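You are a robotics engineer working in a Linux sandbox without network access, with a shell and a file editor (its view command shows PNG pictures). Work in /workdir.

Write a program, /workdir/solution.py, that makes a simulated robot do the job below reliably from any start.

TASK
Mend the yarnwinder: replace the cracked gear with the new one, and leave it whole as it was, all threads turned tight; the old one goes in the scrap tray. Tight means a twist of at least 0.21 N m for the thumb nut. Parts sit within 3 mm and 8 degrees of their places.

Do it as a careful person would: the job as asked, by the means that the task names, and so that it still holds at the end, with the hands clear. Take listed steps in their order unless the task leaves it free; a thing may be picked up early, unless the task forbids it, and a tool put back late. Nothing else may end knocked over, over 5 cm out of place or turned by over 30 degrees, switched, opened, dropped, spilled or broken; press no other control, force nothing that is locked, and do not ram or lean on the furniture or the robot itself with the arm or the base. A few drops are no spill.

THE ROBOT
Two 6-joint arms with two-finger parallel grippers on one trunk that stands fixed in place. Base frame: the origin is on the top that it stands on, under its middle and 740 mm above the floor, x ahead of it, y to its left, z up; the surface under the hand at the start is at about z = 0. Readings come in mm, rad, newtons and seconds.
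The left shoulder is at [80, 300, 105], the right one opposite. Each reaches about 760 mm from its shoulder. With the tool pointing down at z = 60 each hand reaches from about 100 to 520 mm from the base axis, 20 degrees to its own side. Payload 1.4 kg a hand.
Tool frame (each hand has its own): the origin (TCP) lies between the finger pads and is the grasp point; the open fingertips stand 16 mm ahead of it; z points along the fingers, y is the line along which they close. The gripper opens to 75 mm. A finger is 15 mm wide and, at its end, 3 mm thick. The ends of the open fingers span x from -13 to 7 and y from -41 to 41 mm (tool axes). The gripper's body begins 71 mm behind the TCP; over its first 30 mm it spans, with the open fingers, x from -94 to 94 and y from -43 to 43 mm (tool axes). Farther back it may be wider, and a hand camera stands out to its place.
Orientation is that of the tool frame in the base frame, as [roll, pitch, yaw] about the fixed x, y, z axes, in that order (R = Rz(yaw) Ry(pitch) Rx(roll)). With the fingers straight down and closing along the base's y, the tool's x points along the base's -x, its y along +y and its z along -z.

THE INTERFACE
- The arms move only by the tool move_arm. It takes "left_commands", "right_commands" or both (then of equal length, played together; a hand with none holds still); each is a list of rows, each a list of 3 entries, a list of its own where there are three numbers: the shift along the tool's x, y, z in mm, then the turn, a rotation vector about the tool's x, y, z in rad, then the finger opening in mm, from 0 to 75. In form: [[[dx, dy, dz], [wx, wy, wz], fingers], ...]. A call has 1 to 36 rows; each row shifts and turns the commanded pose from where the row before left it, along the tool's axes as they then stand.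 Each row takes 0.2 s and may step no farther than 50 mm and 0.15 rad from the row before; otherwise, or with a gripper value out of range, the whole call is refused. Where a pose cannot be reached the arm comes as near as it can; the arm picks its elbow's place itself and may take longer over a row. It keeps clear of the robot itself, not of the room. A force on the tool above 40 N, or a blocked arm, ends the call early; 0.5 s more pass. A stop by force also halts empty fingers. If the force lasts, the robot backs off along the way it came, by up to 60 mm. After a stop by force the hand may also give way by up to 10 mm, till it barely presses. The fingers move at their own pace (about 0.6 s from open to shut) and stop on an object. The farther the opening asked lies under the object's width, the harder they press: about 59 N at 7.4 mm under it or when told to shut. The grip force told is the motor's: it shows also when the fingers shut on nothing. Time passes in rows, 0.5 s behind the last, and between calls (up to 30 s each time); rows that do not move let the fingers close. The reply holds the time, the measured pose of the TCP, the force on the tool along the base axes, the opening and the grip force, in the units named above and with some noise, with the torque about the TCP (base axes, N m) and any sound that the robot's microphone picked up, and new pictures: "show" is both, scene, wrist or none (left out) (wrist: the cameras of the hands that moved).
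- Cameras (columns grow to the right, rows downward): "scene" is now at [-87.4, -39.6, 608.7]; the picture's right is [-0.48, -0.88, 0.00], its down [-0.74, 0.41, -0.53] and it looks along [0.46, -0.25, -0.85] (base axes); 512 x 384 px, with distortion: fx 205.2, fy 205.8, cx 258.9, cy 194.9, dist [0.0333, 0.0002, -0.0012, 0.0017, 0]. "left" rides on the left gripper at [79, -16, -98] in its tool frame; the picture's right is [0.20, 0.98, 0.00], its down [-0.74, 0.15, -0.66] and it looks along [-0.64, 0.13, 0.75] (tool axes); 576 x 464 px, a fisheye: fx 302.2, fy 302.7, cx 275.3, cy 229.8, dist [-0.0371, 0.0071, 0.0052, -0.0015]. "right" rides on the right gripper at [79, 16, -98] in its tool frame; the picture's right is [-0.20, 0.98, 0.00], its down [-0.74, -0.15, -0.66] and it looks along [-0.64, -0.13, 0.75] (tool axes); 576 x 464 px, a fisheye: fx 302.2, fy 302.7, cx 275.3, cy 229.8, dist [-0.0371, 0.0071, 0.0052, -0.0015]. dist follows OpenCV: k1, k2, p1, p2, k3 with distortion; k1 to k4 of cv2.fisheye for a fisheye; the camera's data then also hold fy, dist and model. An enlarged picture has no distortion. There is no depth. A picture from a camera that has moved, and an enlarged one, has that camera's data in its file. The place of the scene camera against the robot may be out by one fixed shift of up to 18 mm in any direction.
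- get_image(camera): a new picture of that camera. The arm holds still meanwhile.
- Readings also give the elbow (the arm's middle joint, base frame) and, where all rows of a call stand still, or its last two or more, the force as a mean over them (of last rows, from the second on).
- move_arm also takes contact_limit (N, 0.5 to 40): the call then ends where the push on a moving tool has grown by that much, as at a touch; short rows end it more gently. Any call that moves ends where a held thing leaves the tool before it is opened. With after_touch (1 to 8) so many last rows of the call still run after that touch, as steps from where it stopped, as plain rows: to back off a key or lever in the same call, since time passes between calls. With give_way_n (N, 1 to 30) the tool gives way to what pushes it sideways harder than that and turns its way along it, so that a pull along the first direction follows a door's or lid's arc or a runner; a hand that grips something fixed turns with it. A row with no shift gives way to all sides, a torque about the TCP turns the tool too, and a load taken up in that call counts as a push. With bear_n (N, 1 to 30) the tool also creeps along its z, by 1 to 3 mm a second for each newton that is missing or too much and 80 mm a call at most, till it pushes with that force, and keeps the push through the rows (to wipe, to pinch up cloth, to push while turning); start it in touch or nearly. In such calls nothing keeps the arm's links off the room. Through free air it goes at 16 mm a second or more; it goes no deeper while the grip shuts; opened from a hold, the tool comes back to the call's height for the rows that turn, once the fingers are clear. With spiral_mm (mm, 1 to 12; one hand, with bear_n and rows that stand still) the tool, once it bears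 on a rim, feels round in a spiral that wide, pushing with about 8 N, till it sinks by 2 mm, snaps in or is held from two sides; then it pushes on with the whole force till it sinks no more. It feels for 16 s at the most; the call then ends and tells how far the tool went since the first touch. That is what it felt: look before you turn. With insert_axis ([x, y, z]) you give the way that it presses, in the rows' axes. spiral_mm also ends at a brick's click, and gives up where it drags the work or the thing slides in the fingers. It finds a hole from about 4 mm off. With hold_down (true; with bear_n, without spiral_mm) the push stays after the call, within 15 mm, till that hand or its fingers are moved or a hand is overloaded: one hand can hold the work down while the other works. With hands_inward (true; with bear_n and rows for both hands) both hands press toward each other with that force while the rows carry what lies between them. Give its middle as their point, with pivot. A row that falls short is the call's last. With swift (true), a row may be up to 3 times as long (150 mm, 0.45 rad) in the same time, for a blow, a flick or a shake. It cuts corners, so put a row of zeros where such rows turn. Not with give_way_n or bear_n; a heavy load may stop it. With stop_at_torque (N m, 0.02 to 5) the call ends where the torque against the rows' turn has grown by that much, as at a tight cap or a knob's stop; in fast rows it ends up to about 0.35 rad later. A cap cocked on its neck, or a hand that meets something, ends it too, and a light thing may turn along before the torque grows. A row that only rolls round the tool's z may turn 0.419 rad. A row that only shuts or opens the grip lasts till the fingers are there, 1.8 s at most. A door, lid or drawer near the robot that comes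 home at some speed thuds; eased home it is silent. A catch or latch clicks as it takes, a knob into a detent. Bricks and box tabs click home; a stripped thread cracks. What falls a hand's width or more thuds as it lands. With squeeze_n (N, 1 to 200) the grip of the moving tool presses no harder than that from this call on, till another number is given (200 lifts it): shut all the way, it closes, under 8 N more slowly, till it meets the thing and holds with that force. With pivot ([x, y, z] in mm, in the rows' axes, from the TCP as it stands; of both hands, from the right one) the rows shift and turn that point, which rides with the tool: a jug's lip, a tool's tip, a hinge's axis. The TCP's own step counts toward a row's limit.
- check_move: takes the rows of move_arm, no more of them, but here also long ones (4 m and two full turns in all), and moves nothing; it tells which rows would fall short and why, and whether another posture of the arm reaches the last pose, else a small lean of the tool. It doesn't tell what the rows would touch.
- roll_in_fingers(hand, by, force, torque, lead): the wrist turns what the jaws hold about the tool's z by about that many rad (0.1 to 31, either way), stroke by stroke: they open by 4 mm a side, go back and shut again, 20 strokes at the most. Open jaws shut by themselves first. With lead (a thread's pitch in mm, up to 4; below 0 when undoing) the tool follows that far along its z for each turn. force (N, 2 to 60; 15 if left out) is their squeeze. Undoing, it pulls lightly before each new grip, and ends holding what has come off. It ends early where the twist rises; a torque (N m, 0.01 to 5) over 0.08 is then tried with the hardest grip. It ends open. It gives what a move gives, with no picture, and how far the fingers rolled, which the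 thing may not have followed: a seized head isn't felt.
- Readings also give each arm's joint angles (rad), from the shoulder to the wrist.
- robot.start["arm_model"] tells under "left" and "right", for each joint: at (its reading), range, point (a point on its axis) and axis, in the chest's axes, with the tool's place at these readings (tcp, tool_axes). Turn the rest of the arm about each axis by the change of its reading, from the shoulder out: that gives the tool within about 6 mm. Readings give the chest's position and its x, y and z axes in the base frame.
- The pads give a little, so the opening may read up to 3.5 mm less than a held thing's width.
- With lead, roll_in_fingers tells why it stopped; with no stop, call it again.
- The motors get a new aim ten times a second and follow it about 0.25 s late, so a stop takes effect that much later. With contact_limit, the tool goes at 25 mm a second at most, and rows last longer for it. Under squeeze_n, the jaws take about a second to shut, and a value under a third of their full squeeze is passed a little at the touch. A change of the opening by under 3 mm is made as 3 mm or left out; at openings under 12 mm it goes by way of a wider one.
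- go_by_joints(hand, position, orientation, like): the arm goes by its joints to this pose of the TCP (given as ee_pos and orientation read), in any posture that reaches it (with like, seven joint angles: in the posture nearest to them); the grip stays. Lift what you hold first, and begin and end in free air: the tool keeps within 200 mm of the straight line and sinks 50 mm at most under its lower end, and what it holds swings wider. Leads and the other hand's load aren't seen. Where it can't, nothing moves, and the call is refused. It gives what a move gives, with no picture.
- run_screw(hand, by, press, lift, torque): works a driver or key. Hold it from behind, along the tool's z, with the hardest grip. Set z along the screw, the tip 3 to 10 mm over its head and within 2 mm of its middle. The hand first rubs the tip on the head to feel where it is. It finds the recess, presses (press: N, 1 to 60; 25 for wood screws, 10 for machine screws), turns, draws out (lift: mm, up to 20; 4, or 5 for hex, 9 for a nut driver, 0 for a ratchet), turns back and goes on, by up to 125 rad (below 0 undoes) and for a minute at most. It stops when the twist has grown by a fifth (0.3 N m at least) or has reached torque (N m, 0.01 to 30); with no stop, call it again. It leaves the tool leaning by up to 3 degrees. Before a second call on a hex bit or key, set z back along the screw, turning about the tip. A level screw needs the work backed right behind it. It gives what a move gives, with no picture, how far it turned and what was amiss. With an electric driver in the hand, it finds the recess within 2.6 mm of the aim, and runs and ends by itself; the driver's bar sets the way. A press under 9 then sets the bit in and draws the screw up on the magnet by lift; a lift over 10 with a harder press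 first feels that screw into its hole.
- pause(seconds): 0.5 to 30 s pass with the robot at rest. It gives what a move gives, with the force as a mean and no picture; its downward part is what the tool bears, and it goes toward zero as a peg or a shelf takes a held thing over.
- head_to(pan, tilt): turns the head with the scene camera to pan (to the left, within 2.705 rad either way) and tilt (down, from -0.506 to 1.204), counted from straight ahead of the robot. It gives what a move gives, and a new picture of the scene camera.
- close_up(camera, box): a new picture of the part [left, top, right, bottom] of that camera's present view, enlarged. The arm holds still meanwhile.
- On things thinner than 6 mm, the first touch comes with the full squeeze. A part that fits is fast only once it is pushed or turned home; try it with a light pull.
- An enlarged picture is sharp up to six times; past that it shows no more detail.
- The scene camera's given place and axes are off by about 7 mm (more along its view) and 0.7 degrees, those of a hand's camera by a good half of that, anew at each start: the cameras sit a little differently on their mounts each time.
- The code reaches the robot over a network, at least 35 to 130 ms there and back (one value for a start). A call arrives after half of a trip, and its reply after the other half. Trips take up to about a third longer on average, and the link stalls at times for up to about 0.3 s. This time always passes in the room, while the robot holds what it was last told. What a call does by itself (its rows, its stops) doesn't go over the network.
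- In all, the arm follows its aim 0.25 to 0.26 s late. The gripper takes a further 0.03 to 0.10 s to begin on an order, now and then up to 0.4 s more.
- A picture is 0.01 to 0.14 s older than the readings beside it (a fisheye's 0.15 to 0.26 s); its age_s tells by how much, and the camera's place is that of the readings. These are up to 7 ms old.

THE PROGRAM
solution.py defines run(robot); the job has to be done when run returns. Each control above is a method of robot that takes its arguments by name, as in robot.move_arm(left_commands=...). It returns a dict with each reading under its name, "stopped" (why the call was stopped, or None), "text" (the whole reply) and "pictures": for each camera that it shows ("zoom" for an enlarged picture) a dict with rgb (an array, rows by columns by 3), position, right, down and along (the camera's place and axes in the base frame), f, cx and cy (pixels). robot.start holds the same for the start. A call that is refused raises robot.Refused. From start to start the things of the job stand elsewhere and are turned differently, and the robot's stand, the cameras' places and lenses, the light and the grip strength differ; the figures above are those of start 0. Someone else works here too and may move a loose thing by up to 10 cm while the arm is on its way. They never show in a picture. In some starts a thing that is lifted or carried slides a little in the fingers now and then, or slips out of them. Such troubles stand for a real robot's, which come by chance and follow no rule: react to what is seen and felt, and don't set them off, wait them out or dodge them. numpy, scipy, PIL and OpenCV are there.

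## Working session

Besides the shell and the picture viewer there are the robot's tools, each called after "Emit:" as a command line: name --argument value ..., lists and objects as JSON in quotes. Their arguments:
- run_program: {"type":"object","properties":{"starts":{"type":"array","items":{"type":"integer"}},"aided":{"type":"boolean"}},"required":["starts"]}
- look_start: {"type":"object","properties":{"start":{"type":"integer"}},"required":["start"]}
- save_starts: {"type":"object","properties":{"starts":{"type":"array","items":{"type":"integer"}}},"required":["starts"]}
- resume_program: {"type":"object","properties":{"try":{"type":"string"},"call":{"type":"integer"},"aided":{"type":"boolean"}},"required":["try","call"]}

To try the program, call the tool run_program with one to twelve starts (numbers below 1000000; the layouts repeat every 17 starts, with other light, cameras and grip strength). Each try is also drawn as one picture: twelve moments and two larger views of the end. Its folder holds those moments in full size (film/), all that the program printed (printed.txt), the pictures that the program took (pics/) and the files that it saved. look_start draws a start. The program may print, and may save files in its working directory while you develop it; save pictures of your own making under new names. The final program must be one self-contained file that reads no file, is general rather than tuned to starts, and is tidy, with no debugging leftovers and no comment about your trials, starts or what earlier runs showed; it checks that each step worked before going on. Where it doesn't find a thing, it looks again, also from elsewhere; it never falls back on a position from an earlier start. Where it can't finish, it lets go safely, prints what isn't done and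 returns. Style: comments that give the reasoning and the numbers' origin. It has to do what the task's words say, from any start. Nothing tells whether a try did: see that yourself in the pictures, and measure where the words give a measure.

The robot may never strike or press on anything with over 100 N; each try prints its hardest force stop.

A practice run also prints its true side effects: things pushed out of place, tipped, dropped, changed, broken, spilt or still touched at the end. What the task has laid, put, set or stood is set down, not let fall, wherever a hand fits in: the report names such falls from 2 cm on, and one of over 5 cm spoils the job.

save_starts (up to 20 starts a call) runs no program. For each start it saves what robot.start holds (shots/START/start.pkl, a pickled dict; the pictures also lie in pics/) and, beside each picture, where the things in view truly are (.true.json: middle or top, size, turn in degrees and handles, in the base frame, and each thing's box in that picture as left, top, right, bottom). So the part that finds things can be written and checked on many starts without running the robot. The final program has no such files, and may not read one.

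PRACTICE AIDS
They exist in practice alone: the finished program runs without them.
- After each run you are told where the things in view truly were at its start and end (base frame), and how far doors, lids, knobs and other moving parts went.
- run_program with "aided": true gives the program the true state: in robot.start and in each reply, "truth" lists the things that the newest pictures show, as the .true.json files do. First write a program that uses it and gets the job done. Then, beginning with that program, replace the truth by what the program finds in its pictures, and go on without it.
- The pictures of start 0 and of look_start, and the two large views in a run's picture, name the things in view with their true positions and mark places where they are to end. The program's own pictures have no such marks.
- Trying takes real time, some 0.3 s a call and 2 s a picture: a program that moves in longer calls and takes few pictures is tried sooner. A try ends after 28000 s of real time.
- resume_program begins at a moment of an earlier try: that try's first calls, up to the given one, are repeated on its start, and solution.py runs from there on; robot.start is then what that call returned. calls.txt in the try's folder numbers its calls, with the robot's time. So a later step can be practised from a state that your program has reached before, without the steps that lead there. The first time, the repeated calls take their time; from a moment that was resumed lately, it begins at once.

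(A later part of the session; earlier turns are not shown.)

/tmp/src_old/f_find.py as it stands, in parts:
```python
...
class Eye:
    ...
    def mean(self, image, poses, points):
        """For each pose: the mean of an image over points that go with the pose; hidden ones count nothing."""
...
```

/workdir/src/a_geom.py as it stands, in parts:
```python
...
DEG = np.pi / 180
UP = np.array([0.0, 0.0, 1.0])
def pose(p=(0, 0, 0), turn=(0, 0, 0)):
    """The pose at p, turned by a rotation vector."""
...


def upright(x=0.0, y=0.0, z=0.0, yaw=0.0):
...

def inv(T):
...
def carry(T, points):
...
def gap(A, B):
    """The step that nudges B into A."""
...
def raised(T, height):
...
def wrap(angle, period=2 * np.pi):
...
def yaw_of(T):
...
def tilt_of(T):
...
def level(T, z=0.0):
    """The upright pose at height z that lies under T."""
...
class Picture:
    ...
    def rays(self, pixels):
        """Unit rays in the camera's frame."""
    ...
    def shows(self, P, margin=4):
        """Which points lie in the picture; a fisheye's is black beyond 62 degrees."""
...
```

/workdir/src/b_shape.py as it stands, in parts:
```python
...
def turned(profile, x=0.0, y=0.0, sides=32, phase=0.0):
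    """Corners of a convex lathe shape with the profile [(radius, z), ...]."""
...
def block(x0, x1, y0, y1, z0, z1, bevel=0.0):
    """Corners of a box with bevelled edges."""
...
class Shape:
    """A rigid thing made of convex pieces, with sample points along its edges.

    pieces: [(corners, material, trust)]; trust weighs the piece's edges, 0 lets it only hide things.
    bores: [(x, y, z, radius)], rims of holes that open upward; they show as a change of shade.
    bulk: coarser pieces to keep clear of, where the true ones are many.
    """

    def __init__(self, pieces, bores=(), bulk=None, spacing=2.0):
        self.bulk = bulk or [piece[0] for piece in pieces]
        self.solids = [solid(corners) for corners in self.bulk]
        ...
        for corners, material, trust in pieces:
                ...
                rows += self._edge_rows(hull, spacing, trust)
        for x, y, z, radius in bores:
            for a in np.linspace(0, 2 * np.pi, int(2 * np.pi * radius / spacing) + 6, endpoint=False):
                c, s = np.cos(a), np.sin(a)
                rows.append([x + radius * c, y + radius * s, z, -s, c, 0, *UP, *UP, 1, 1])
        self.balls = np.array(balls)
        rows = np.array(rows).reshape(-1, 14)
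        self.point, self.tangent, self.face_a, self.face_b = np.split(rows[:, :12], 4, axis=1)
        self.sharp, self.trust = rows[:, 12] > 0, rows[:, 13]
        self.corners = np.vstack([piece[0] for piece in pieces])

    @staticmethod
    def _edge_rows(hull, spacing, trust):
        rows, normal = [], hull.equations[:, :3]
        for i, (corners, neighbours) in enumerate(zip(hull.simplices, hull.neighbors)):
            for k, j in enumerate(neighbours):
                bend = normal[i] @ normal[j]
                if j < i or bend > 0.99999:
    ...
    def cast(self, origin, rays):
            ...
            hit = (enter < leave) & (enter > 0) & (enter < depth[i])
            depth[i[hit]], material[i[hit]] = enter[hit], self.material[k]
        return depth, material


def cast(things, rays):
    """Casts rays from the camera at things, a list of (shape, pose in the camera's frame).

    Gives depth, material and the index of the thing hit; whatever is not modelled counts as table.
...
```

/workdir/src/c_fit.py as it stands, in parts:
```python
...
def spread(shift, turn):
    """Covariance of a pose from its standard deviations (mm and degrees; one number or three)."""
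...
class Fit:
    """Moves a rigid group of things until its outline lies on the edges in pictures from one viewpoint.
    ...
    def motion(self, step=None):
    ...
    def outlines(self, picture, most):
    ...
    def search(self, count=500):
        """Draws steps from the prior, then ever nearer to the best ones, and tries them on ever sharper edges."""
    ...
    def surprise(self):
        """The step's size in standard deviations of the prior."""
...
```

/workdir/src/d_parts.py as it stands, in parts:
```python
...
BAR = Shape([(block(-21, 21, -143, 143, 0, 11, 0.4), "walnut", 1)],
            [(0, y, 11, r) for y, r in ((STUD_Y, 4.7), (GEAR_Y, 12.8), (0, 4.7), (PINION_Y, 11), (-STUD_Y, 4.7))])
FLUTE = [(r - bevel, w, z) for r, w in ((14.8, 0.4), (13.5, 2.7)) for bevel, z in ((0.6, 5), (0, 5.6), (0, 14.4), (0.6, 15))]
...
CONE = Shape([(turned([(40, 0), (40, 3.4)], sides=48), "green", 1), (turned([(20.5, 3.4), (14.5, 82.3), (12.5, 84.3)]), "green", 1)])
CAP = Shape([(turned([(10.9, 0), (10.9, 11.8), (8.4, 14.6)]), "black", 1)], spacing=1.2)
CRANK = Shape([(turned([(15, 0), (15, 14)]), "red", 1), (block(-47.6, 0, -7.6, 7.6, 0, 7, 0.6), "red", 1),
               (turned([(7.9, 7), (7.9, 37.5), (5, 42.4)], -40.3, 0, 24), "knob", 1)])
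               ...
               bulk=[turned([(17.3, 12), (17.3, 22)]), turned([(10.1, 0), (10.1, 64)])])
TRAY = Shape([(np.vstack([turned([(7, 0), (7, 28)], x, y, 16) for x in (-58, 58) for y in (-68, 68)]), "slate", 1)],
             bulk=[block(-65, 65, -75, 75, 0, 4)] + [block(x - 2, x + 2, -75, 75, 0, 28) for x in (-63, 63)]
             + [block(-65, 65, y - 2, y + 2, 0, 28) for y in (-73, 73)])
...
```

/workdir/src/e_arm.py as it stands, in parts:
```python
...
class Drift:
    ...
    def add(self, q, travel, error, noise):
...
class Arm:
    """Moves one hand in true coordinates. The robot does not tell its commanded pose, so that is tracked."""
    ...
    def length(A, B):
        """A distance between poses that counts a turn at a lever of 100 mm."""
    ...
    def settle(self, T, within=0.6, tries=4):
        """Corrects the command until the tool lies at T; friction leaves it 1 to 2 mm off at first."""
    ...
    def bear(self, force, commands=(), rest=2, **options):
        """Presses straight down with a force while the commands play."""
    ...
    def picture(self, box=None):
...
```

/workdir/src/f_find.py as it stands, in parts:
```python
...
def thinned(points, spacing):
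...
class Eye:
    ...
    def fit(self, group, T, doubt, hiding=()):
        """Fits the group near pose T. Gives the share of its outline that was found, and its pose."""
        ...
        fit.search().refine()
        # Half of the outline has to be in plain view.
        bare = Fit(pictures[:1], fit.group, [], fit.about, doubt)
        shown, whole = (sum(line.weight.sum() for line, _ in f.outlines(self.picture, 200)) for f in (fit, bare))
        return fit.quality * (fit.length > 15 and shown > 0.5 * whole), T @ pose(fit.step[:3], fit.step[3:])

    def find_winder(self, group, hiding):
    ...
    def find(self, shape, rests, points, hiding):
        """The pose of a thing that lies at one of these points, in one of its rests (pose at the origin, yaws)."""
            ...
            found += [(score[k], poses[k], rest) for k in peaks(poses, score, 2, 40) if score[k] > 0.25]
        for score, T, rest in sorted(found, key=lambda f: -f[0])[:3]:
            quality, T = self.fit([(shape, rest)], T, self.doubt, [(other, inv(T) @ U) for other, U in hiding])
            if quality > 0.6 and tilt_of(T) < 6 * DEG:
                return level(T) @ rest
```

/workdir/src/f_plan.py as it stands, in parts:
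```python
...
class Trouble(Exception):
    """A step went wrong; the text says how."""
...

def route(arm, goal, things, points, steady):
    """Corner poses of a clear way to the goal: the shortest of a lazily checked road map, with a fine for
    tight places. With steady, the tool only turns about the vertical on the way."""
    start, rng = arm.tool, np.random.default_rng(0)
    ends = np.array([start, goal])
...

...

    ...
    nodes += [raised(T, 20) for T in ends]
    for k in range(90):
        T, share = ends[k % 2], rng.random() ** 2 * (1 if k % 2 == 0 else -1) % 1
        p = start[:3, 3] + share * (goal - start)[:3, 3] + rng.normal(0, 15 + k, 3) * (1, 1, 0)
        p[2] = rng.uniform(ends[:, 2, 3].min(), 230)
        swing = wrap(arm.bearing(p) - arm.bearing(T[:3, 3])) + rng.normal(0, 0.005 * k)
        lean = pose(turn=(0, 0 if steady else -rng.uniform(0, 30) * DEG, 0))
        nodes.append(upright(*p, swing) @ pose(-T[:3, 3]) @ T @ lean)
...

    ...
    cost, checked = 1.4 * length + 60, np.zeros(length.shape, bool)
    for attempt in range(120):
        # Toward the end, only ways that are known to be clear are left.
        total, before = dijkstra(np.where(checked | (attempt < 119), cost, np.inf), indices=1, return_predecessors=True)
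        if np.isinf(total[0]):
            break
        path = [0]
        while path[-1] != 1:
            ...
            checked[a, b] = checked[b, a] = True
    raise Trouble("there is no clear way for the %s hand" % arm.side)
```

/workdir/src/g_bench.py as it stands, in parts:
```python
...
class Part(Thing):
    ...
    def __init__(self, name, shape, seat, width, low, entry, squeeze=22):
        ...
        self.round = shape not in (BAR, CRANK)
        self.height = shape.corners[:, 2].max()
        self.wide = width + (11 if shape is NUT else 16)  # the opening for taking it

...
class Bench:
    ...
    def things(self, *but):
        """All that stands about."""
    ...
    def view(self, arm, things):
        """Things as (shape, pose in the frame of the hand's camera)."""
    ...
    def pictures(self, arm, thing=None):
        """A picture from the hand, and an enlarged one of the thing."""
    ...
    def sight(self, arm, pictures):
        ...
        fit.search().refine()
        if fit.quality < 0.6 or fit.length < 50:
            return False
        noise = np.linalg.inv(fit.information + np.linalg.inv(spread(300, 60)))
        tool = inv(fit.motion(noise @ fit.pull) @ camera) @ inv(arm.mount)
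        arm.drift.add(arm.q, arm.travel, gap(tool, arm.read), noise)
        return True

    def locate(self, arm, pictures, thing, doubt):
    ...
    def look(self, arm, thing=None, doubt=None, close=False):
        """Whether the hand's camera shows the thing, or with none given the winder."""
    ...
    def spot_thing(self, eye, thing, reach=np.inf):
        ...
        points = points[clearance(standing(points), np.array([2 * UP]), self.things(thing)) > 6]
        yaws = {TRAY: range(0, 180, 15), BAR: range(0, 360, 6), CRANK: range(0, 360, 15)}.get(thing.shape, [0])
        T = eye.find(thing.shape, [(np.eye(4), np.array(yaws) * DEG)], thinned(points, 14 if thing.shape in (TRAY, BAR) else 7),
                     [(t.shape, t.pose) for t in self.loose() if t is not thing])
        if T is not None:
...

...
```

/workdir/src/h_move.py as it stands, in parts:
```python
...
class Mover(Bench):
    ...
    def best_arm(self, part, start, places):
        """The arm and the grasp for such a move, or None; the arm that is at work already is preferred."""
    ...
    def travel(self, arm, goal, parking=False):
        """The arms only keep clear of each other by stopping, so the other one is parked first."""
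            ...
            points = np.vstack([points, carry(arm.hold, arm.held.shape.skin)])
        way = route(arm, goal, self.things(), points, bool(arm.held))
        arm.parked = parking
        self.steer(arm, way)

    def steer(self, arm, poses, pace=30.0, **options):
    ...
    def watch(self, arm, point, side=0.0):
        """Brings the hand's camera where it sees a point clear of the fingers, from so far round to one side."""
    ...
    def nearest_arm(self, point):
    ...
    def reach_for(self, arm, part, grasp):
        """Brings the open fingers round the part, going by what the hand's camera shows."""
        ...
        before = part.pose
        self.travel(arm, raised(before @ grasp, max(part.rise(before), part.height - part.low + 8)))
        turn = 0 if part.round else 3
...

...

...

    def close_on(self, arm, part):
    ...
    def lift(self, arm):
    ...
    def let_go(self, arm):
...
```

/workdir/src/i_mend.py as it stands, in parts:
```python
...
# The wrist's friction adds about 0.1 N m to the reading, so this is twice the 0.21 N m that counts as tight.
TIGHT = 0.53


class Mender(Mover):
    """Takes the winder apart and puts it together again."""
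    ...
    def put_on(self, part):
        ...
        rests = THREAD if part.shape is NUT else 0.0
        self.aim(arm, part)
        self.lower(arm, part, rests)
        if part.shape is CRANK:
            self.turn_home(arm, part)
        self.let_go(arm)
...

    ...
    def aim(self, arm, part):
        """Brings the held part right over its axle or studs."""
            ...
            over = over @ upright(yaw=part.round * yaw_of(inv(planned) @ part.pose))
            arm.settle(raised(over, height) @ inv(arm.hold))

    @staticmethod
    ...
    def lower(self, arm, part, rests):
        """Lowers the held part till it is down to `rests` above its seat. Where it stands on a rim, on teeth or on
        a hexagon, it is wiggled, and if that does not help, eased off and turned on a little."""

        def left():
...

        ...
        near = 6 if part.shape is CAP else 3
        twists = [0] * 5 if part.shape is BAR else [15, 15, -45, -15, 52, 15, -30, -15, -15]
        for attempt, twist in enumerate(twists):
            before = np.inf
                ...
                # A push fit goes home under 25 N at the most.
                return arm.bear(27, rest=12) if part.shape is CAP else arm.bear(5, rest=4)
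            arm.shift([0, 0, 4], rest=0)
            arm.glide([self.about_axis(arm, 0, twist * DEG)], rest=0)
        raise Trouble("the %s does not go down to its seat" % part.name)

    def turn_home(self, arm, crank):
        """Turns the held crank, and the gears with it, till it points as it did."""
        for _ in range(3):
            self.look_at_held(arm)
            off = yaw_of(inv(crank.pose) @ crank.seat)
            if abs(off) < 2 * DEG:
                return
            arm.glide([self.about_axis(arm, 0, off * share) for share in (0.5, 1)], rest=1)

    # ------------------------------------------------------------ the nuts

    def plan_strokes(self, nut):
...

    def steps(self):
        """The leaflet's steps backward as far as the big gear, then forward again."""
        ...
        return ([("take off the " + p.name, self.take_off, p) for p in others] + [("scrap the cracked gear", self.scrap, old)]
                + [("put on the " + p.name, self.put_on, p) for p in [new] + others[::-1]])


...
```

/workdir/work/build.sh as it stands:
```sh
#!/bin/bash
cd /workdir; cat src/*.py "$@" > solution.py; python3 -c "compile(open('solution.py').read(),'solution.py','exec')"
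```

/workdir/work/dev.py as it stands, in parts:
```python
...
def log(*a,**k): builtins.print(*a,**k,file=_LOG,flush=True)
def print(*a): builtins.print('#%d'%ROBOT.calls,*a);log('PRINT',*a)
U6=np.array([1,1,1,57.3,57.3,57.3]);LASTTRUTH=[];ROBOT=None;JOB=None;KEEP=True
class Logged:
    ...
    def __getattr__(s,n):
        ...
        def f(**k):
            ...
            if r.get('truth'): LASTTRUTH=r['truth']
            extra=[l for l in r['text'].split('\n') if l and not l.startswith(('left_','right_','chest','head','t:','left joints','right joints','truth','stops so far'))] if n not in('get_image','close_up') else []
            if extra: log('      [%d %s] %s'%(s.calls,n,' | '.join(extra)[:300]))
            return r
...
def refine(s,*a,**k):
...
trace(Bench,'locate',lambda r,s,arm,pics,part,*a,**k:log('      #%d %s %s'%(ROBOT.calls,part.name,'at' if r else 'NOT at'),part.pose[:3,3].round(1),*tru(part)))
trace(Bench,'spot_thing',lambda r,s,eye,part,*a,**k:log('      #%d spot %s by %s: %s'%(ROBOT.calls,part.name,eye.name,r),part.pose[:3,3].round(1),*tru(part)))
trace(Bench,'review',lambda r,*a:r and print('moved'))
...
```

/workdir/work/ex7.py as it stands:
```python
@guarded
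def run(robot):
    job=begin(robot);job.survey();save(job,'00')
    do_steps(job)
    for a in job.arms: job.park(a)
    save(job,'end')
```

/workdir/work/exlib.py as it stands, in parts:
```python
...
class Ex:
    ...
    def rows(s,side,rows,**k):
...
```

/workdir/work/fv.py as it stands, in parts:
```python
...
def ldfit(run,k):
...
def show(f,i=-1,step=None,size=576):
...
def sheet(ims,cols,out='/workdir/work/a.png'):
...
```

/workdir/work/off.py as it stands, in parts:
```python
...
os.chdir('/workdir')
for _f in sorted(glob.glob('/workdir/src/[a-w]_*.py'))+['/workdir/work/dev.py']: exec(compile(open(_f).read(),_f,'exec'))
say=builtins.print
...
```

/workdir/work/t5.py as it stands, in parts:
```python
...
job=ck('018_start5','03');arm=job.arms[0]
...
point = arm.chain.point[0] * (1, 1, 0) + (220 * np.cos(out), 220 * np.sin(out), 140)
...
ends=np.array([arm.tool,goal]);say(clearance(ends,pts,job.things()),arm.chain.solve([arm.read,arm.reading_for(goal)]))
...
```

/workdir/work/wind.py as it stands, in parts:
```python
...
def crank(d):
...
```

```bash
cd /workdir; python3 - <<'EOF'
import re
def sub(f,a,b,n=1):
    s=open(f).read();assert s.count(a)>=1,(f,a);open(f,'w').write(s.replace(a,b) if n==0 else s.replace(a,b,n))
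sub('src/b_shape.py','''    bores: [(x, y, z, radius)], rims of holes that open upward; they show as a change of shade.
''','''    bores: [(x, y, radius)], upright holes through a flat shape.
''')
sub('src/b_shape.py','''        for x, y, z, radius in bores:
            for a in np.linspace(0, 2 * np.pi, int(2 * np.pi * radius / spacing) + 6, endpoint=False):
                c, s = np.cos(a), np.sin(a)
                rows.append([x + radius * c, y + radius * s, z, -s, c, 0, *UP, *UP, 1, 1])
        self.balls = np.array(balls)
''','''        self.corners = np.vstack([piece[0] for piece in pieces])
        self.balls, self.bores, self.height = np.array(balls), bores, self.corners[:, 2].max()
        for x, y, radius in bores:
            for a in np.linspace(0, 2 * np.pi, int(4 * np.pi * radius / spacing), endpoint=False):
                c, s = np.cos(a), np.sin(a)
                rows += [[x + radius * c, y + radius * s, z, -s, c, 0, *face, -c, -s, 0, 1, 1]
                         for z, face in ((self.height, UP), (0, -UP))]
''')
sub('src/b_shape.py','''        self.sharp, self.trust = rows[:, 12] > 0, rows[:, 13]
        self.corners = np.vstack([piece[0] for piece in pieces])
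''','''        self.sharp, self.trust = rows[:, 12] > 0, rows[:, 13]
''')
sub('src/b_shape.py','''            depth[i[hit]], material[i[hit]] = enter[hit], self.material[k]
        return depth, material
''','''            depth[i[hit]], material[i[hit]] = enter[hit], self.material[k]
        for x, y, radius in self.bores:
            t = (np.array([[self.height], [0]]) - origin[2]) / np.minimum(rays[:, 2], -1e-6)
            enters, leaves = np.linalg.norm(origin[:2] - (x, y) + t[..., None] * rays[:, :2], axis=2) < radius + 0.1
            depth[enters] = np.where(leaves, np.inf, t[1])[enters]
        return depth, material
''')
sub('src/d_parts.py','[(0, y, 11, r) for y, r in','[(0, y, r) for y, r in')
sub('src/d_parts.py','''TRAY = Shape([(np.vstack([turned([(7, 0), (7, 28)], x, y, 16) for x in (-58, 58) for y in (-68, 68)]), "slate", 1)],
''','''POSTS = [turned([(7, 0), (7, 28)], x, y, 16) for x, y in ((-58, -68), (58, -68), (58, 68), (-58, 68))]
TRAY = Shape([(np.vstack([POSTS[k - 1], POSTS[k]]), "slate", 1) for k in range(4)] + [(block(-58, 58, -68, 68, 0, 4), "slate", 0)],
''')
sub('src/g_bench.py','''        self.height = shape.corners[:, 2].max()
''','')
sub('src/h_move.py','part.height','part.shape.height',0)
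sub('src/g_bench.py','''        if fit.quality < 0.6 or fit.length < 50:
            return False
        noise = np.linalg.inv(fit.information + np.linalg.inv(spread(300, 60)))
        tool = inv(fit.motion(noise @ fit.pull) @ camera) @ inv(arm.mount)
        arm.drift.add(arm.q, arm.travel, gap(tool, arm.read), noise)
        return True
''','''        if fit.quality < 0.6 or fit.length < 50 or fit.surprise() > 5:
            return False
        # The drift is told what the edges alone say; few edges leave some directions wide open.
        noise = np.linalg.inv(fit.information + np.linalg.inv(spread(300, 60)))
        error = gap(inv(fit.motion() @ camera) @ inv(arm.mount), arm.read)
        arm.drift.add(arm.q, arm.travel, error - (noise @ fit.pull - fit.step), noise)
        return True
''')
# route
sub('src/f_plan.py','def route(arm, goal, things, points, steady):','def route(arm, goal, things, points, steady, count):')
sub('src/f_plan.py','''tight places. With steady, the tool only turns about the vertical on the way."""
    start, rng = arm.tool, np.random.default_rng(0)''','''tight places. With steady, the tool only turns about the vertical on the way. None if `count` poses give no way."""
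    start, rng = arm.tool, np.random.default_rng(count)''')
sub('src/f_plan.py','''    for k in range(90):
        T, share = ends[k % 2], rng.random() ** 2 * (1 if k % 2 == 0 else -1) % 1
        p = start[:3, 3] + share * (goal - start)[:3, 3] + rng.normal(0, 15 + k, 3) * (1, 1, 0)
        p[2] = rng.uniform(ends[:, 2, 3].min(), 230)
        swing = wrap(arm.bearing(p) - arm.bearing(T[:3, 3])) + rng.normal(0, 0.005 * k)
''','''    foot = arm.chain.point[0]
    polar = np.array([(arm.bearing(p), np.hypot(*(p - foot)[:2])) for p in ends[:, :3, 3]])
    for k in range(count):
        # The other poses are strewn ever wider about the arc that the arm would swing along.
        T, share, width = ends[k % 2], rng.random() ** 2 * (1 if k % 2 == 0 else -1) % 1, k / count
        bearing, reach = polar[0] + share * (polar[1] - polar[0])
        p = carry(upright(*foot, bearing), (reach, 0, 0)) + rng.normal(0, 15 + 90 * width, 3)
        p[2] = rng.uniform(ends[:, 2, 3].min(), 230)
        swing = wrap(arm.bearing(p) - arm.bearing(T[:3, 3])) + rng.normal(0, 0.5 * width)
''')
sub('src/f_plan.py','''    for attempt in range(120):
        # Toward the end, only ways that are known to be clear are left.
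        total, before = dijkstra(np.where(checked | (attempt < 119), cost, np.inf), indices=1, return_predecessors=True)
        if np.isinf(total[0]):
            break
''','''    for left in range(count + 30, -1, -1):
        # In the last round, only ways that are known to be clear are left.
        total, before = dijkstra(np.where(checked | (left > 0), cost, np.inf), indices=1, return_predecessors=True)
        if np.isinf(total[0]):
            return None
''')
sub('src/f_plan.py','''    raise Trouble("there is no clear way for the %s hand" % arm.side)
''','')
sub('src/h_move.py','''        way = route(arm, goal, self.things(), points, bool(arm.held))
        arm.parked = parking
        self.steer(arm, way)
''','''        for count in (90, 400):
            if way := route(arm, goal, self.things(), points, bool(arm.held), count):
                arm.parked = parking
                return self.steer(arm, way)
        raise Trouble("there is no clear way for the %s hand" % arm.side)
''')
# finding
sub('src/f_find.py','''        # Half of the outline has to be in plain view.
        bare = Fit(pictures[:1], fit.group, [], fit.about, doubt)
        shown, whole = (sum(line.weight.sum() for line, _ in f.outlines(self.picture, 200)) for f in (fit, bare))
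        return fit.quality * (fit.length > 15 and shown > 0.5 * whole), T @ pose(fit.step[:3], fit.step[3:])
''','''        # The thing has to lie in the picture, with more than half of its outline in plain view.
        bare = Fit(pictures[:1], fit.group, [], fit.about, doubt)
        shown, whole = (sum(line.weight.sum() for line, _ in f.outlines(self.picture, 200)) for f in (fit, bare))
        plain = fit.length > 15 and shown > 0.55 * whole and self.picture.shows(corners).mean() > 0.85
        return fit.quality * plain, T @ pose(fit.step[:3], fit.step[3:])
''')
sub('src/f_find.py','''        for score, T, rest in sorted(found, key=lambda f: -f[0])[:3]:
            quality, T = self.fit([(shape, rest)], T, self.doubt, [(other, inv(T) @ U) for other, U in hiding])
            if quality > 0.6 and tilt_of(T) < 6 * DEG:
                return level(T) @ rest
''','''        least, best = 0.66, None
        for score, T, rest in sorted(found, key=lambda f: -f[0])[:3]:
            if least < 0.85:
                quality, T = self.fit([(shape, rest)], T, self.doubt, [(other, inv(T) @ U) for other, U in hiding])
                if quality > least and tilt_of(T) < 6 * DEG:
                    least, best = quality, level(T) @ rest
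        return best
''')
sub('src/g_bench.py','''        yaws = {TRAY: range(0, 180, 15), BAR: range(0, 360, 6), CRANK: range(0, 360, 15)}.get(thing.shape, [0])
        T = eye.find(thing.shape, [(np.eye(4), np.array(yaws) * DEG)], thinned(points, 14 if thing.shape in (TRAY, BAR) else 7),
''','''        # The tray is nearly square and the bar's ends are alike, so each is tried both ways.
        turns, yaws = {TRAY: ((0, 90), range(-45, 45, 15)), BAR: ((0, 180), range(-90, 90, 6)),
                       CRANK: ((0,), range(0, 360, 15))}.get(thing.shape, ((0,), (0,)))
        rests = [(upright(yaw=turn * DEG), np.array(yaws) * DEG) for turn in turns]
        T = eye.find(thing.shape, rests, thinned(points, 14 if thing.shape in (TRAY, BAR) else 7),
''')
sub('work/dev.py',"lambda r,s,eye,part,*a,**k:log('      #%d spot","lambda r,s,eye,part,*a,**k:(r or not a) and log('      #%d spot")
EOF
cat > work/t6.py <<'EOF'
from fv import *
ims=[]
for run,k in (('018_start12',178),('018_start12',177),('018_start8',161),('018_start8',163)):
    f=ldfit(run,k);allt=f.group+f.others
    i=[j for j,(s,T) in enumerate(allt) if s is BAR][0];T=allt[i][1]
    g=Fit(f.pictures,[allt[i]],[t for j,t in enumerate(allt) if j!=i],T,spread((1,4,1),(1,1,1))).search().refine()
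    print(g.quality,g.length,g.step*U6,np.sqrt(np.diag(np.linalg.inv(g.information+np.linalg.inv(g.doubt))))*U6);ims.append(show(g))
sheet(ims[:3],3)
EOF
cd work; python3 t6.py; cd ..; cat >> work/t5.py <<'EOF'
for c in (90,400):
    t=time.time();w=route(arm,goal,job.things(),pts,False,c);say(time.time()-t,w and [T[:3,3].round() for T in w])
EOF
python3 work/t5.py | tail -2
```

```text
0.7496204731706131 287.36607869113845 [ 0.07 10.99 -0.17  0.23 -0.47 -0.11] [0.1  0.15 0.21 0.2  0.49 0.07]
0.7496204731706131 287.36607869113845 [ 0.07 10.99 -0.17  0.23 -0.47 -0.11] [0.1  0.15 0.21 0.2  0.49 0.07]
0.8459271985637307 353.4072449969466 [ 0.05  2.19 -0.06  0.32 -0.59  0.06] [0.08 0.13 0.17 0.14 0.42 0.06]
0.8820910677363414 363.86275782515025 [ 0.03  2.2   0.39  0.28 -0.43  0.09] [0.08 0.12 0.17 0.15 0.41 0.07]
0.7213809490203857 [array([206.,  48.,  82.]), array([ 322., -284.,  144.]), array([ 200., -467.,  155.])]
0.782376766204834 [array([285.,  17., 111.]), array([ 282., -201.,  159.]), array([ 200., -467.,  155.])]
```

View /workdir/work/a.png

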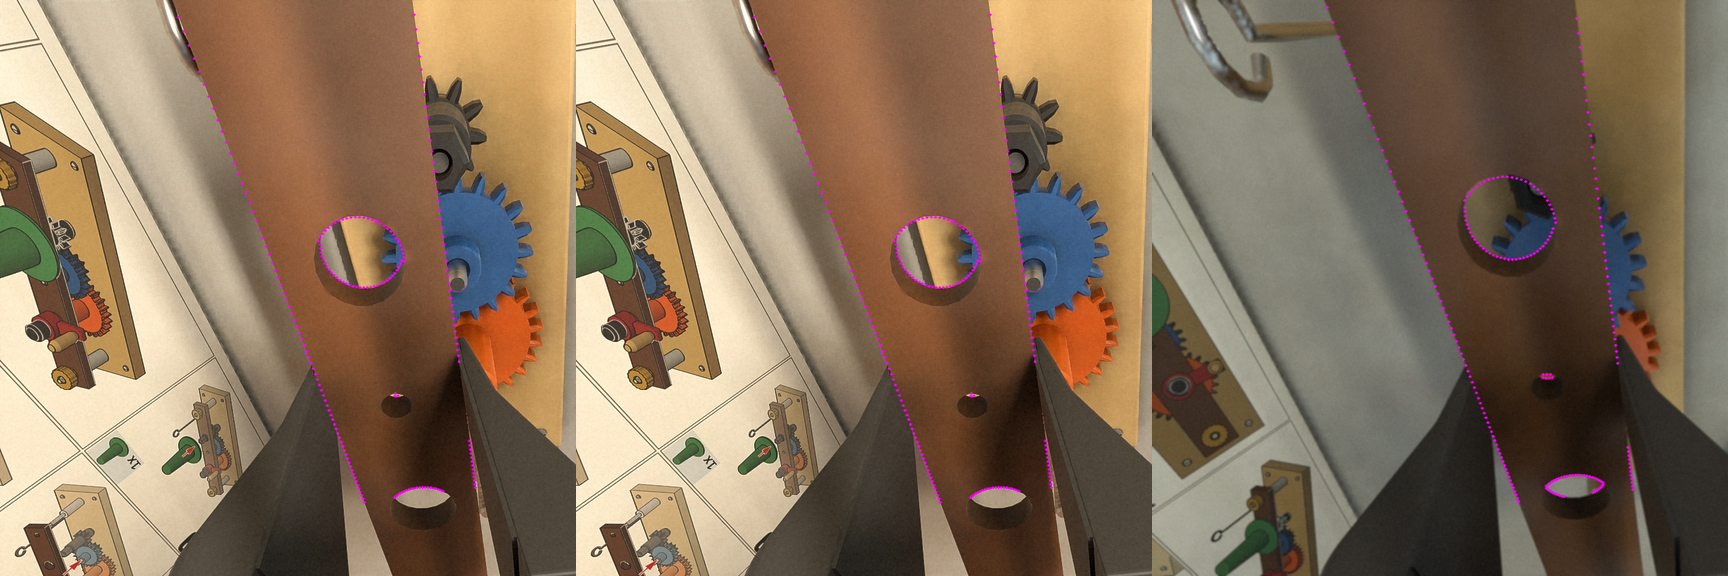

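```bash
cd /workdir; cat > work/ed.py <<'EOF'
def sub(f,a,b,n=1):
    f='/workdir/'+f;s=open(f).read();assert s.count(a)>=1,(f,a);open(f,'w').write(s.replace(a,b) if n==0 else s.replace(a,b,n))
def between(f,a,b,new):
    f='/workdir/'+f;s=open(f).read();i=s.index(a);j=s.index(b,i) if b else len(s);open(f,'w').write(s[:i]+new+s[j:])
EOF
python3 - <<'EOF'
exec(open('/workdir/work/ed.py').read())
sub('src/i_mend.py','''        self.aim(arm, part)
        self.lower(arm, part, rests)
        if part.shape is CRANK:
''','''        for _ in range(3):
            self.aim(arm, part)
            if self.lower(arm, part, rests):
                break
            self.lift(arm)
        else:
            raise Trouble("the %s does not go down to its seat" % part.name)
        if part.shape is CRANK:
''')
sub('src/i_mend.py','''            arm.settle(raised(over, height) @ inv(arm.hold))
''','''            if Arm.length(over, part.pose) > 25:
                self.travel(arm, raised(over, 10) @ inv(arm.hold))
            arm.settle(raised(over, height) @ inv(arm.hold))
''')
sub('src/i_mend.py','''        """Lowers the held part till it is down to `rests` above its seat. Where it stands on a rim, on teeth or on
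        a hexagon, it is wiggled, and if that does not help, eased off and turned on a little."""
''','''        """Lowers the held part, and tells whether it is down to `rests` above its seat. Where it stands on a rim, on
        teeth or on a hexagon, it is wiggled, and if that does not help, eased off and turned on a little."""
''')
sub('src/i_mend.py','''        twists = [0] * 5 if part.shape is BAR else [15, 15, -45, -15, 52, 15, -30, -15, -15]
''','''        twists = {BAR: [0, 0], CRANK: HEXAGON_TWISTS, CONE: HEXAGON_TWISTS}.get(part.shape, [9, -18, 9])
''')
sub('src/i_mend.py','''                return arm.bear(27, rest=12) if part.shape is CAP else arm.bear(5, rest=4)
''','''                arm.bear(27, rest=12) if part.shape is CAP else arm.bear(5, rest=4)
                return True
''')
sub('src/i_mend.py','''        raise Trouble("the %s does not go down to its seat" % part.name)

    def turn_home''','''        return False

    def turn_home''')
sub('src/i_mend.py','''TIGHT = 0.53
''','''TIGHT = 0.53
# Steps in degrees that try a hexagon's 60 degrees every 15 and then in between, and end where they began.
HEXAGON_TWISTS = [15, -30, 45, -8, -15, -15, -15, 23]
''')
sub('src/i_mend.py','''    def steps(self):''','''    def point_crank(self, crank):
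        """Fitting the cone may have turned the gears on."""
        arm = self.nearest_arm(crank.seat[:3, 3])
        if not (self.watch(arm, crank.seat[:3, 3]) and self.look(arm, crank, spread(0.5, (0.5, 0.5, 10)), close=True)):
            raise Trouble("the crank does not show on its seat")
        if abs(yaw_of(inv(crank.seat) @ crank.pose)) > 3 * DEG:
            plan = self.best_arm(crank, crank.pose, crank.seat[None])
            if not plan:
                raise Trouble("no hand can turn the crank")
            self.reach_for(plan[0], crank, plan[1])
            self.close_on(plan[0], crank)
            self.turn_home(plan[0], crank)
            self.let_go(plan[0])

    def steps(self):''')
sub('src/i_mend.py','''for p in [new] + others[::-1]])''','''for p in [new] + others[::-1]]
                + [("turn the crank to where it pointed", self.point_crank, self.parts["crank"])])''')
sub('work/dev.py',"extra=[l for l in r['text'].split('\\n') if l and","extra=[l for l in r['text'].split('\\n') if l and 'changed by as much' not in l and")
EOF
work/build.sh work/dev.py work/ex7.py
```

```text
(no output)
```

Emit:
run_program --starts '[0,3,5,8,10,11,12,15]' --aided true

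```text
start 0: the program ran to its end; ended at 904 s after 378 calls; force stops 0; side effects: none; picture: runs/019_start0/film.png
truly, at the start (base frame, mm): new gear middle [169.0, 28.0, 32.0], turned -160.0 degrees; double gear middle [270.0, -130.0, 38.0], turned -90.0 degrees; bridge bar middle [270.0, -130.0, 62.0], turned -90.0 degrees; crank middle [253.0, -78.0, 91.0], turned -90.0 degrees; yarn cone middle [270.0, -175.0, 112.0], turned -90.0 degrees; thumb nut middle [270.0, -5.0, 74.0], turned -90.0 degrees; thumb nut middle [270.0, -255.0, 74.0], turned -90.0 degrees; axle cap middle [270.0, -78.0, 93.0], turned -90.0 degrees; cracked gear middle [270.0, -78.0, 52.0], turned -90.0 degrees; scrap top [310.0, -500.0, 4.0], turned -90.0 degrees; scrap tray middle [310.0, -500.0, 14.0], turned -90.0 degrees; leaflet middle [471.0, -117.0, 133.0], turned -99.0 degrees
truly, at the end (base frame, mm): new gear middle [169.0, 28.0, 32.0], turned -160.0 degrees; double gear middle [270.0, -130.0, 38.0], turned -102.0 degrees; cone pinion middle [270.0, -175.0, 52.0], turned -72.0 degrees; bridge bar middle [216.0, 127.0, 14.0], turned 150.0 degrees; crank middle [92.0, -75.0, 22.0], turned -90.0 degrees; yarn cone middle [264.0, -349.0, 43.0], turned -151.0 degrees; thumb nut middle [280.0, 120.0, 8.0], turned -77.0 degrees; thumb nut middle [191.0, -469.0, 8.0], turned -136.0 degrees; axle cap middle [238.0, 77.0, 8.0], turned -147.0 degrees; cracked gear middle [270.0, -78.0, 52.0], turned -82.0 degrees; scrap top [310.0, -500.0, 4.0], turned -90.0 degrees; scrap tray middle [310.0, -500.0, 14.0], turned -90.0 degrees; leaflet middle [471.0, -117.0, 133.0], turned -99.0 degrees
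#269 Trying again, as the bridge bar slipped out of the fingers.
#378 FAILED Trouble('the bridge bar is nowhere to be seen')

start 3: the program ran to its end; ended at 1118 s after 751 calls; force stops 0; side effects: none; picture: runs/019_start3/film.png
truly, at the start (base frame, mm): new gear middle [360.0, 94.0, 32.0], turned -80.0 degrees; double gear middle [320.0, -180.0, 38.0], turned -88.0 degrees; bridge bar middle [320.0, -180.0, 62.0], turned -90.0 degrees; crank middle [303.0, -128.0, 91.0], turned -90.0 degrees; yarn cone middle [320.0, -225.0, 112.0], turned -98.0 degrees; thumb nut middle [320.0, -55.0, 74.0], turned -90.0 degrees; thumb nut middle [320.0, -305.0, 74.0], turned -90.0 degrees; axle cap middle [320.0, -128.0, 93.0], turned -90.0 degrees; cracked gear middle [320.0, -128.0, 52.0], turned -90.0 degrees; scrap top [360.0, -550.0, 4.0], turned -90.0 degrees; scrap tray middle [360.0, -550.0, 14.0], turned -90.0 degrees; leaflet middle [599.0, -55.0, 133.0], turned -99.0 degrees
truly, at the end (base frame, mm): new gear middle [320.0, -128.0, 52.0], turned -105.0 degrees; double gear middle [320.0, -179.0, 38.0], turned -92.0 degrees; cone pinion middle [320.0, -225.0, 52.0], turned -92.0 degrees; bridge bar middle [212.0, -185.0, 6.0], turned -90.0 degrees; crank middle [222.0, 7.0, 22.0], turned -89.0 degrees; yarn cone middle [318.0, -401.0, 43.0], turned -129.0 degrees; thumb nut middle [277.0, 67.0, 8.0], turned -45.0 degrees; axle cap middle [311.0, 17.0, 8.0], turned -120.0 degrees; leaflet middle [599.0, -55.0, 133.0], turned -99.0 degrees; scrap tray middle [360.0, -550.0, 14.0], turned -90.0 degrees
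#424 Trying again, as the bridge bar does not go down to its seat.
#449 Trying again, as the bridge bar slipped out of the fingers.
#537 Trying again, as the bridge bar does not go down to its seat.
#637 Trying again, as the bridge bar does not go down to its seat.
#737 Trying again, as the bridge bar does not go down to its seat.
#751 FAILED Trouble('the bridge bar could not be dealt with in five tries')

start 5: the program ran to its end; ended at 1409 s after 875 calls; force stops 0; side effects: none; picture: runs/019_start5/film.png
truly, at the start (base frame, mm): new gear middle [411.0, 258.0, 32.0], turned 11.0 degrees; double gear middle [320.0, 20.0, 38.0], turned -90.0 degrees; bridge bar middle [320.0, 20.0, 62.0], turned -90.0 degrees; crank middle [303.0, 72.0, 91.0], turned -90.0 degrees; yarn cone middle [320.0, -25.0, 112.0], turned -90.0 degrees; thumb nut middle [320.0, 145.0, 74.0], turned -90.0 degrees; thumb nut middle [320.0, -105.0, 74.0], turned -90.0 degrees; axle cap middle [320.0, 72.0, 93.0], turned -90.0 degrees; cracked gear middle [320.0, 72.0, 52.0], turned -90.0 degrees; scrap top [360.0, -350.0, 4.0], turned -90.0 degrees; scrap tray middle [360.0, -350.0, 14.0], turned -90.0 degrees; leaflet middle [570.0, -36.0, 133.0], turned -100.0 degrees
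truly, at the end (base frame, mm): new gear middle [321.0, 72.0, 52.0], turned -31.0 degrees; double gear middle [320.0, 20.0, 38.0], turned -120.0 degrees; cone pinion middle [320.0, -26.0, 52.0], turned -62.0 degrees; bridge bar middle [429.0, 161.0, 6.0], turned -90.0 degrees; crank middle [137.0, 131.0, 22.0], turned -91.0 degrees; yarn cone middle [310.0, -202.0, 43.0], turned -121.0 degrees; thumb nut middle [309.0, 253.0, 8.0], turned -46.0 degrees; thumb nut middle [152.0, -70.0, 8.0], turned -46.0 degrees; axle cap middle [152.0, 74.0, 8.0], turned -30.0 degrees; cracked gear middle [365.0, -350.0, 36.0], turned -151.0 degrees; scrap top [360.0, -350.0, 4.0], turned -90.0 degrees; leaflet middle [570.0, -36.0, 133.0], turned -100.0 degrees; scrap tray middle [360.0, -350.0, 14.0], turned -90.0 degrees
#306 Trying again, as the new gear slipped out of the fingers.
#463 Trying again, as the bridge bar does not go down to its seat.
#561 Trying again, as the bridge bar does not go down to its seat.
#652 Trying again, as the bridge bar does not go down to its seat.
#750 Trying again, as the bridge bar does not go down to its seat.
#857 Trying again, as the bridge bar does not go down to its seat.
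#875 FAILED Trouble('the bridge bar could not be dealt with in five tries')

start 8: the program ran to its end; ended at 1294 s after 719 calls; force stops 2, the hardest at 40 N; side effects: none; picture: runs/019_start8/film.png
truly, at the start (base frame, mm): new gear middle [325.0, 143.0, 32.0], turned -140.0 degrees; double gear middle [320.0, -130.0, 38.0], turned -90.0 degrees; bridge bar middle [320.0, -130.0, 62.0], turned -90.0 degrees; crank middle [303.0, -78.0, 91.0], turned -90.0 degrees; yarn cone middle [320.0, -175.0, 112.0], turned -90.0 degrees; thumb nut middle [320.0, -5.0, 74.0], turned -90.0 degrees; thumb nut middle [320.0, -255.0, 74.0], turned -90.0 degrees; axle cap middle [320.0, -78.0, 93.0], turned -90.0 degrees; cracked gear middle [320.0, -78.0, 52.0], turned -90.0 degrees; scrap top [360.0, -500.0, 4.0], turned -90.0 degrees; scrap tray middle [360.0, -500.0, 14.0], turned -90.0 degrees; leaflet middle [604.0, -22.0, 133.0], turned -99.0 degrees
truly, at the end (base frame, mm): new gear middle [320.0, -78.0, 52.0], turned -152.0 degrees; double gear middle [320.0, -130.0, 38.0], turned -81.0 degrees; bridge bar middle [319.0, -131.0, 61.0], turned -90.0 degrees; crank middle [303.0, -78.0, 91.0], turned -92.0 degrees; yarn cone middle [320.0, -175.0, 112.0], turned -169.0 degrees; thumb nut middle [320.0, -5.0, 74.0], turned -138.0 degrees; thumb nut middle [320.0, -255.0, 74.0], turned -88.0 degrees; axle cap middle [320.0, -78.0, 93.0], turned -91.0 degrees; cracked gear middle [367.0, -504.0, 36.0], turned -150.0 degrees; scrap top [360.0, -500.0, 4.0], turned -90.0 degrees; scrap tray middle [360.0, -500.0, 14.0], turned -90.0 degrees
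#202 moved
#222 Trying again, as there is no clear way for the right hand.
#373 Trying again, as there is no clear way for the right hand.
#636 Trying again, as the axle cap does not sit on its seat.

start 10: the program ran to its end; ended at 155 s after 93 calls; force stops 0; side effects: cw cone is still touched; picture: runs/019_start10/film.png
truly, at the start (base frame, mm): new gear middle [91.0, -135.0, 32.0], turned -50.0 degrees; double gear middle [220.0, -130.0, 38.0], turned -90.0 degrees; bridge bar middle [220.0, -130.0, 62.0], turned -90.0 degrees; crank middle [203.0, -78.0, 91.0], turned -90.0 degrees; yarn cone middle [220.0, -175.0, 112.0], turned -90.0 degrees; thumb nut middle [220.0, -5.0, 74.0], turned -90.0 degrees; thumb nut middle [220.0, -255.0, 74.0], turned -90.0 degrees; axle cap middle [220.0, -78.0, 93.0], turned -90.0 degrees; cracked gear middle [220.0, -78.0, 52.0], turned -90.0 degrees; scrap top [260.0, -500.0, 4.0], turned -90.0 degrees; leaflet middle [411.0, -104.0, 133.0], turned -88.0 degrees; scrap tray middle [260.0, -500.0, 14.0], turned -90.0 degrees
truly, at the end (base frame, mm): new gear middle [91.0, -135.0, 32.0], turned -50.0 degrees; double gear middle [220.0, -130.0, 38.0], turned -90.0 degrees; cone pinion middle [220.0, -175.0, 52.0], turned -90.0 degrees; bridge bar middle [220.0, -130.0, 62.0], turned -90.0 degrees; crank middle [203.0, -78.0, 91.0], turned -90.0 degrees; yarn cone middle [211.0, -352.0, 84.0], turned -53.0 degrees; thumb nut middle [220.0, -5.0, 74.0], turned -90.0 degrees; thumb nut middle [220.0, -255.0, 74.0], turned -90.0 degrees; axle cap middle [220.0, -78.0, 93.0], turned -90.0 degrees; cracked gear middle [220.0, -78.0, 52.0], turned -90.0 degrees; scrap top [260.0, -500.0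, 4.0], turned -90.0 degrees; scrap tray middle [260.0, -500.0, 14.0], turned -90.0 degrees; leaflet middle [411.0, -104.0, 133.0], turned -88.0 degrees
#90 Trying again, as the right arm did not get there: stopped in row 18 (right hand): the held thing left the tool; the commanded pose is now the measured one.
#93 FAILED Trouble('the yarn cone does not show in the fingers as it should')

start 11: the program ran to its end; ended at 1469 s after 844 calls; force stops 0; side effects: none; picture: runs/019_start11/film.png
truly, at the start (base frame, mm): new gear middle [238.0, 146.0, 32.0], turned -118.0 degrees; double gear middle [220.0, -80.0, 38.0], turned -90.0 degrees; bridge bar middle [220.0, -80.0, 62.0], turned -90.0 degrees; crank middle [203.0, -28.0, 91.0], turned -90.0 degrees; yarn cone middle [220.0, -125.0, 112.0], turned -90.0 degrees; thumb nut middle [220.0, 45.0, 74.0], turned -90.0 degrees; thumb nut middle [220.0, -205.0, 74.0], turned -90.0 degrees; axle cap middle [220.0, -28.0, 93.0], turned -90.0 degrees; cracked gear middle [220.0, -28.0, 52.0], turned -90.0 degrees; scrap top [260.0, -450.0, 4.0], turned -90.0 degrees; scrap tray middle [260.0, -450.0, 14.0], turned -90.0 degrees; leaflet middle [495.0, -39.0, 133.0], turned -102.0 degrees
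truly, at the end (base frame, mm): new gear middle [220.0, -28.0, 52.0], turned -94.0 degrees; double gear middle [220.0, -79.0, 38.0], turned -75.0 degrees; bridge bar middle [220.0, -81.0, 61.0], turned -90.0 degrees; crank middle [203.0, -27.0, 91.0], turned -92.0 degrees; yarn cone middle [220.0, -126.0, 112.0], turned 27.0 degrees; thumb nut middle [220.0, 45.0, 74.0], turned -49.0 degrees; thumb nut middle [220.0, -205.0, 75.0], turned -138.0 degrees; axle cap middle [220.0, -28.0, 93.0], turned 2.0 degrees; cracked gear middle [262.0, -449.0, 36.0], turned 165.0 degrees; scrap top [260.0, -450.0, 4.0], turned -90.0 degrees; scrap tray middle [260.0, -450.0, 14.0], turned -90.0 degrees
#92 Trying again, as the crank cannot be brought to its place as it is held.
#290 Trying again, as there is no clear way for the right hand.
#470 Trying again, as there is no clear way for the right hand.

start 12: the program ran to its end; ended at 1083 s after 735 calls; force stops 0; side effects: none; picture: runs/019_start12/film.png
truly, at the start (base frame, mm): new gear middle [282.0, -3.0, 32.0], turned 10.0 degrees; double gear middle [320.0, -230.0, 38.0], turned -90.0 degrees; bridge bar middle [320.0, -230.0, 62.0], turned -90.0 degrees; crank middle [303.0, -178.0, 91.0], turned -90.0 degrees; yarn cone middle [320.0, -275.0, 112.0], turned -90.0 degrees; thumb nut middle [320.0, -105.0, 74.0], turned -90.0 degrees; thumb nut middle [320.0, -355.0, 74.0], turned -90.0 degrees; axle cap middle [320.0, -178.0, 93.0], turned -90.0 degrees; cracked gear middle [320.0, -178.0, 52.0], turned -90.0 degrees; scrap top [360.0, -600.0, 4.0], turned -90.0 degrees; leaflet middle [565.0, -285.0, 133.0], turned -91.0 degrees; scrap tray middle [360.0, -600.0, 14.0], turned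 -90.0 degrees
truly, at the end (base frame, mm): new gear middle [320.0, -178.0, 52.0], turned -15.0 degrees; double gear middle [320.0, -229.0, 38.0], turned -90.0 degrees; cone pinion middle [320.0, -275.0, 52.0], turned -90.0 degrees; bridge bar middle [212.0, -226.0, 6.0], turned -90.0 degrees; crank middle [186.0, -35.0, 22.0], turned -90.0 degrees; yarn cone middle [308.0, -455.0, 43.0], turned -121.0 degrees; thumb nut middle [201.0, 24.0, 8.0], turned -14.0 degrees; thumb nut middle [188.0, -454.0, 8.0], turned -106.0 degrees; axle cap middle [149.0, -156.0, 8.0], turned -120.0 degrees; cracked gear middle [360.0, -602.0, 36.0], turned -152.0 degrees; leaflet middle [565.0, -285.0, 133.0], turned -91.0 degrees; scrap tray middle [360.0, -600.0, 14.0], turned -90.0 degrees
#105 moved
#105 Trying again, as something has been moved.
#418 Trying again, as the bridge bar does not sit on its seat.
#431 Trying again, as the bridge bar is not where it was.
#524 Trying again, as the bridge bar does not go down to its seat.
#625 Trying again, as the bridge bar does not go down to its seat.
#721 Trying again, as the bridge bar does not go down to its seat.
#735 FAILED Trouble('the bridge bar could not be dealt with in five tries')

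start 15: the program ran to its end; ended at 1356 s after 773 calls; force stops 0; side effects: none; picture: runs/019_start15/film.png
truly, at the start (base frame, mm): new gear middle [377.0, 291.0, 32.0], turned 156.0 degrees; double gear middle [320.0, -30.0, 38.0], turned -90.0 degrees; bridge bar middle [320.0, -30.0, 62.0], turned -90.0 degrees; crank middle [303.0, 22.0, 91.0], turned -90.0 degrees; yarn cone middle [320.0, -75.0, 112.0], turned -90.0 degrees; thumb nut middle [320.0, 95.0, 74.0], turned -90.0 degrees; thumb nut middle [320.0, -155.0, 74.0], turned -90.0 degrees; axle cap middle [320.0, 22.0, 93.0], turned -90.0 degrees; cracked gear middle [320.0, 22.0, 52.0], turned -90.0 degrees; scrap top [360.0, -400.0, 4.0], turned -90.0 degrees; scrap tray middle [360.0, -400.0, 14.0], turned -90.0 degrees; leaflet middle [527.0, -68.0, 133.0], turned -95.0 degrees
truly, at the end (base frame, mm): new gear middle [320.0, 22.0, 52.0], turned 145.0 degrees; double gear middle [320.0, -30.0, 38.0], turned -177.0 degrees; cone pinion middle [320.0, -75.0, 52.0], turned 40.0 degrees; bridge bar middle [320.0, -30.0, 61.0], turned -90.0 degrees; crank middle [303.0, 23.0, 91.0], turned -93.0 degrees; yarn cone middle [320.0, -75.0, 112.0], turned -84.0 degrees; thumb nut middle [320.0, 95.0, 74.0], turned -87.0 degrees; thumb nut middle [320.0, -155.0, 75.0], turned -47.0 degrees; axle cap middle [320.0, 22.0, 93.0], turned -90.0 degrees; cracked gear middle [371.0, -401.0, 36.0], turned -150.0 degrees; scrap top [360.0, -400.0, 4.0], turned -90.0 degrees; scrap tray middle [360.0, -400.0, 14.0], turned -90.0 degrees
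#423 Trying again, as the bridge bar does not go down to its seat.
```

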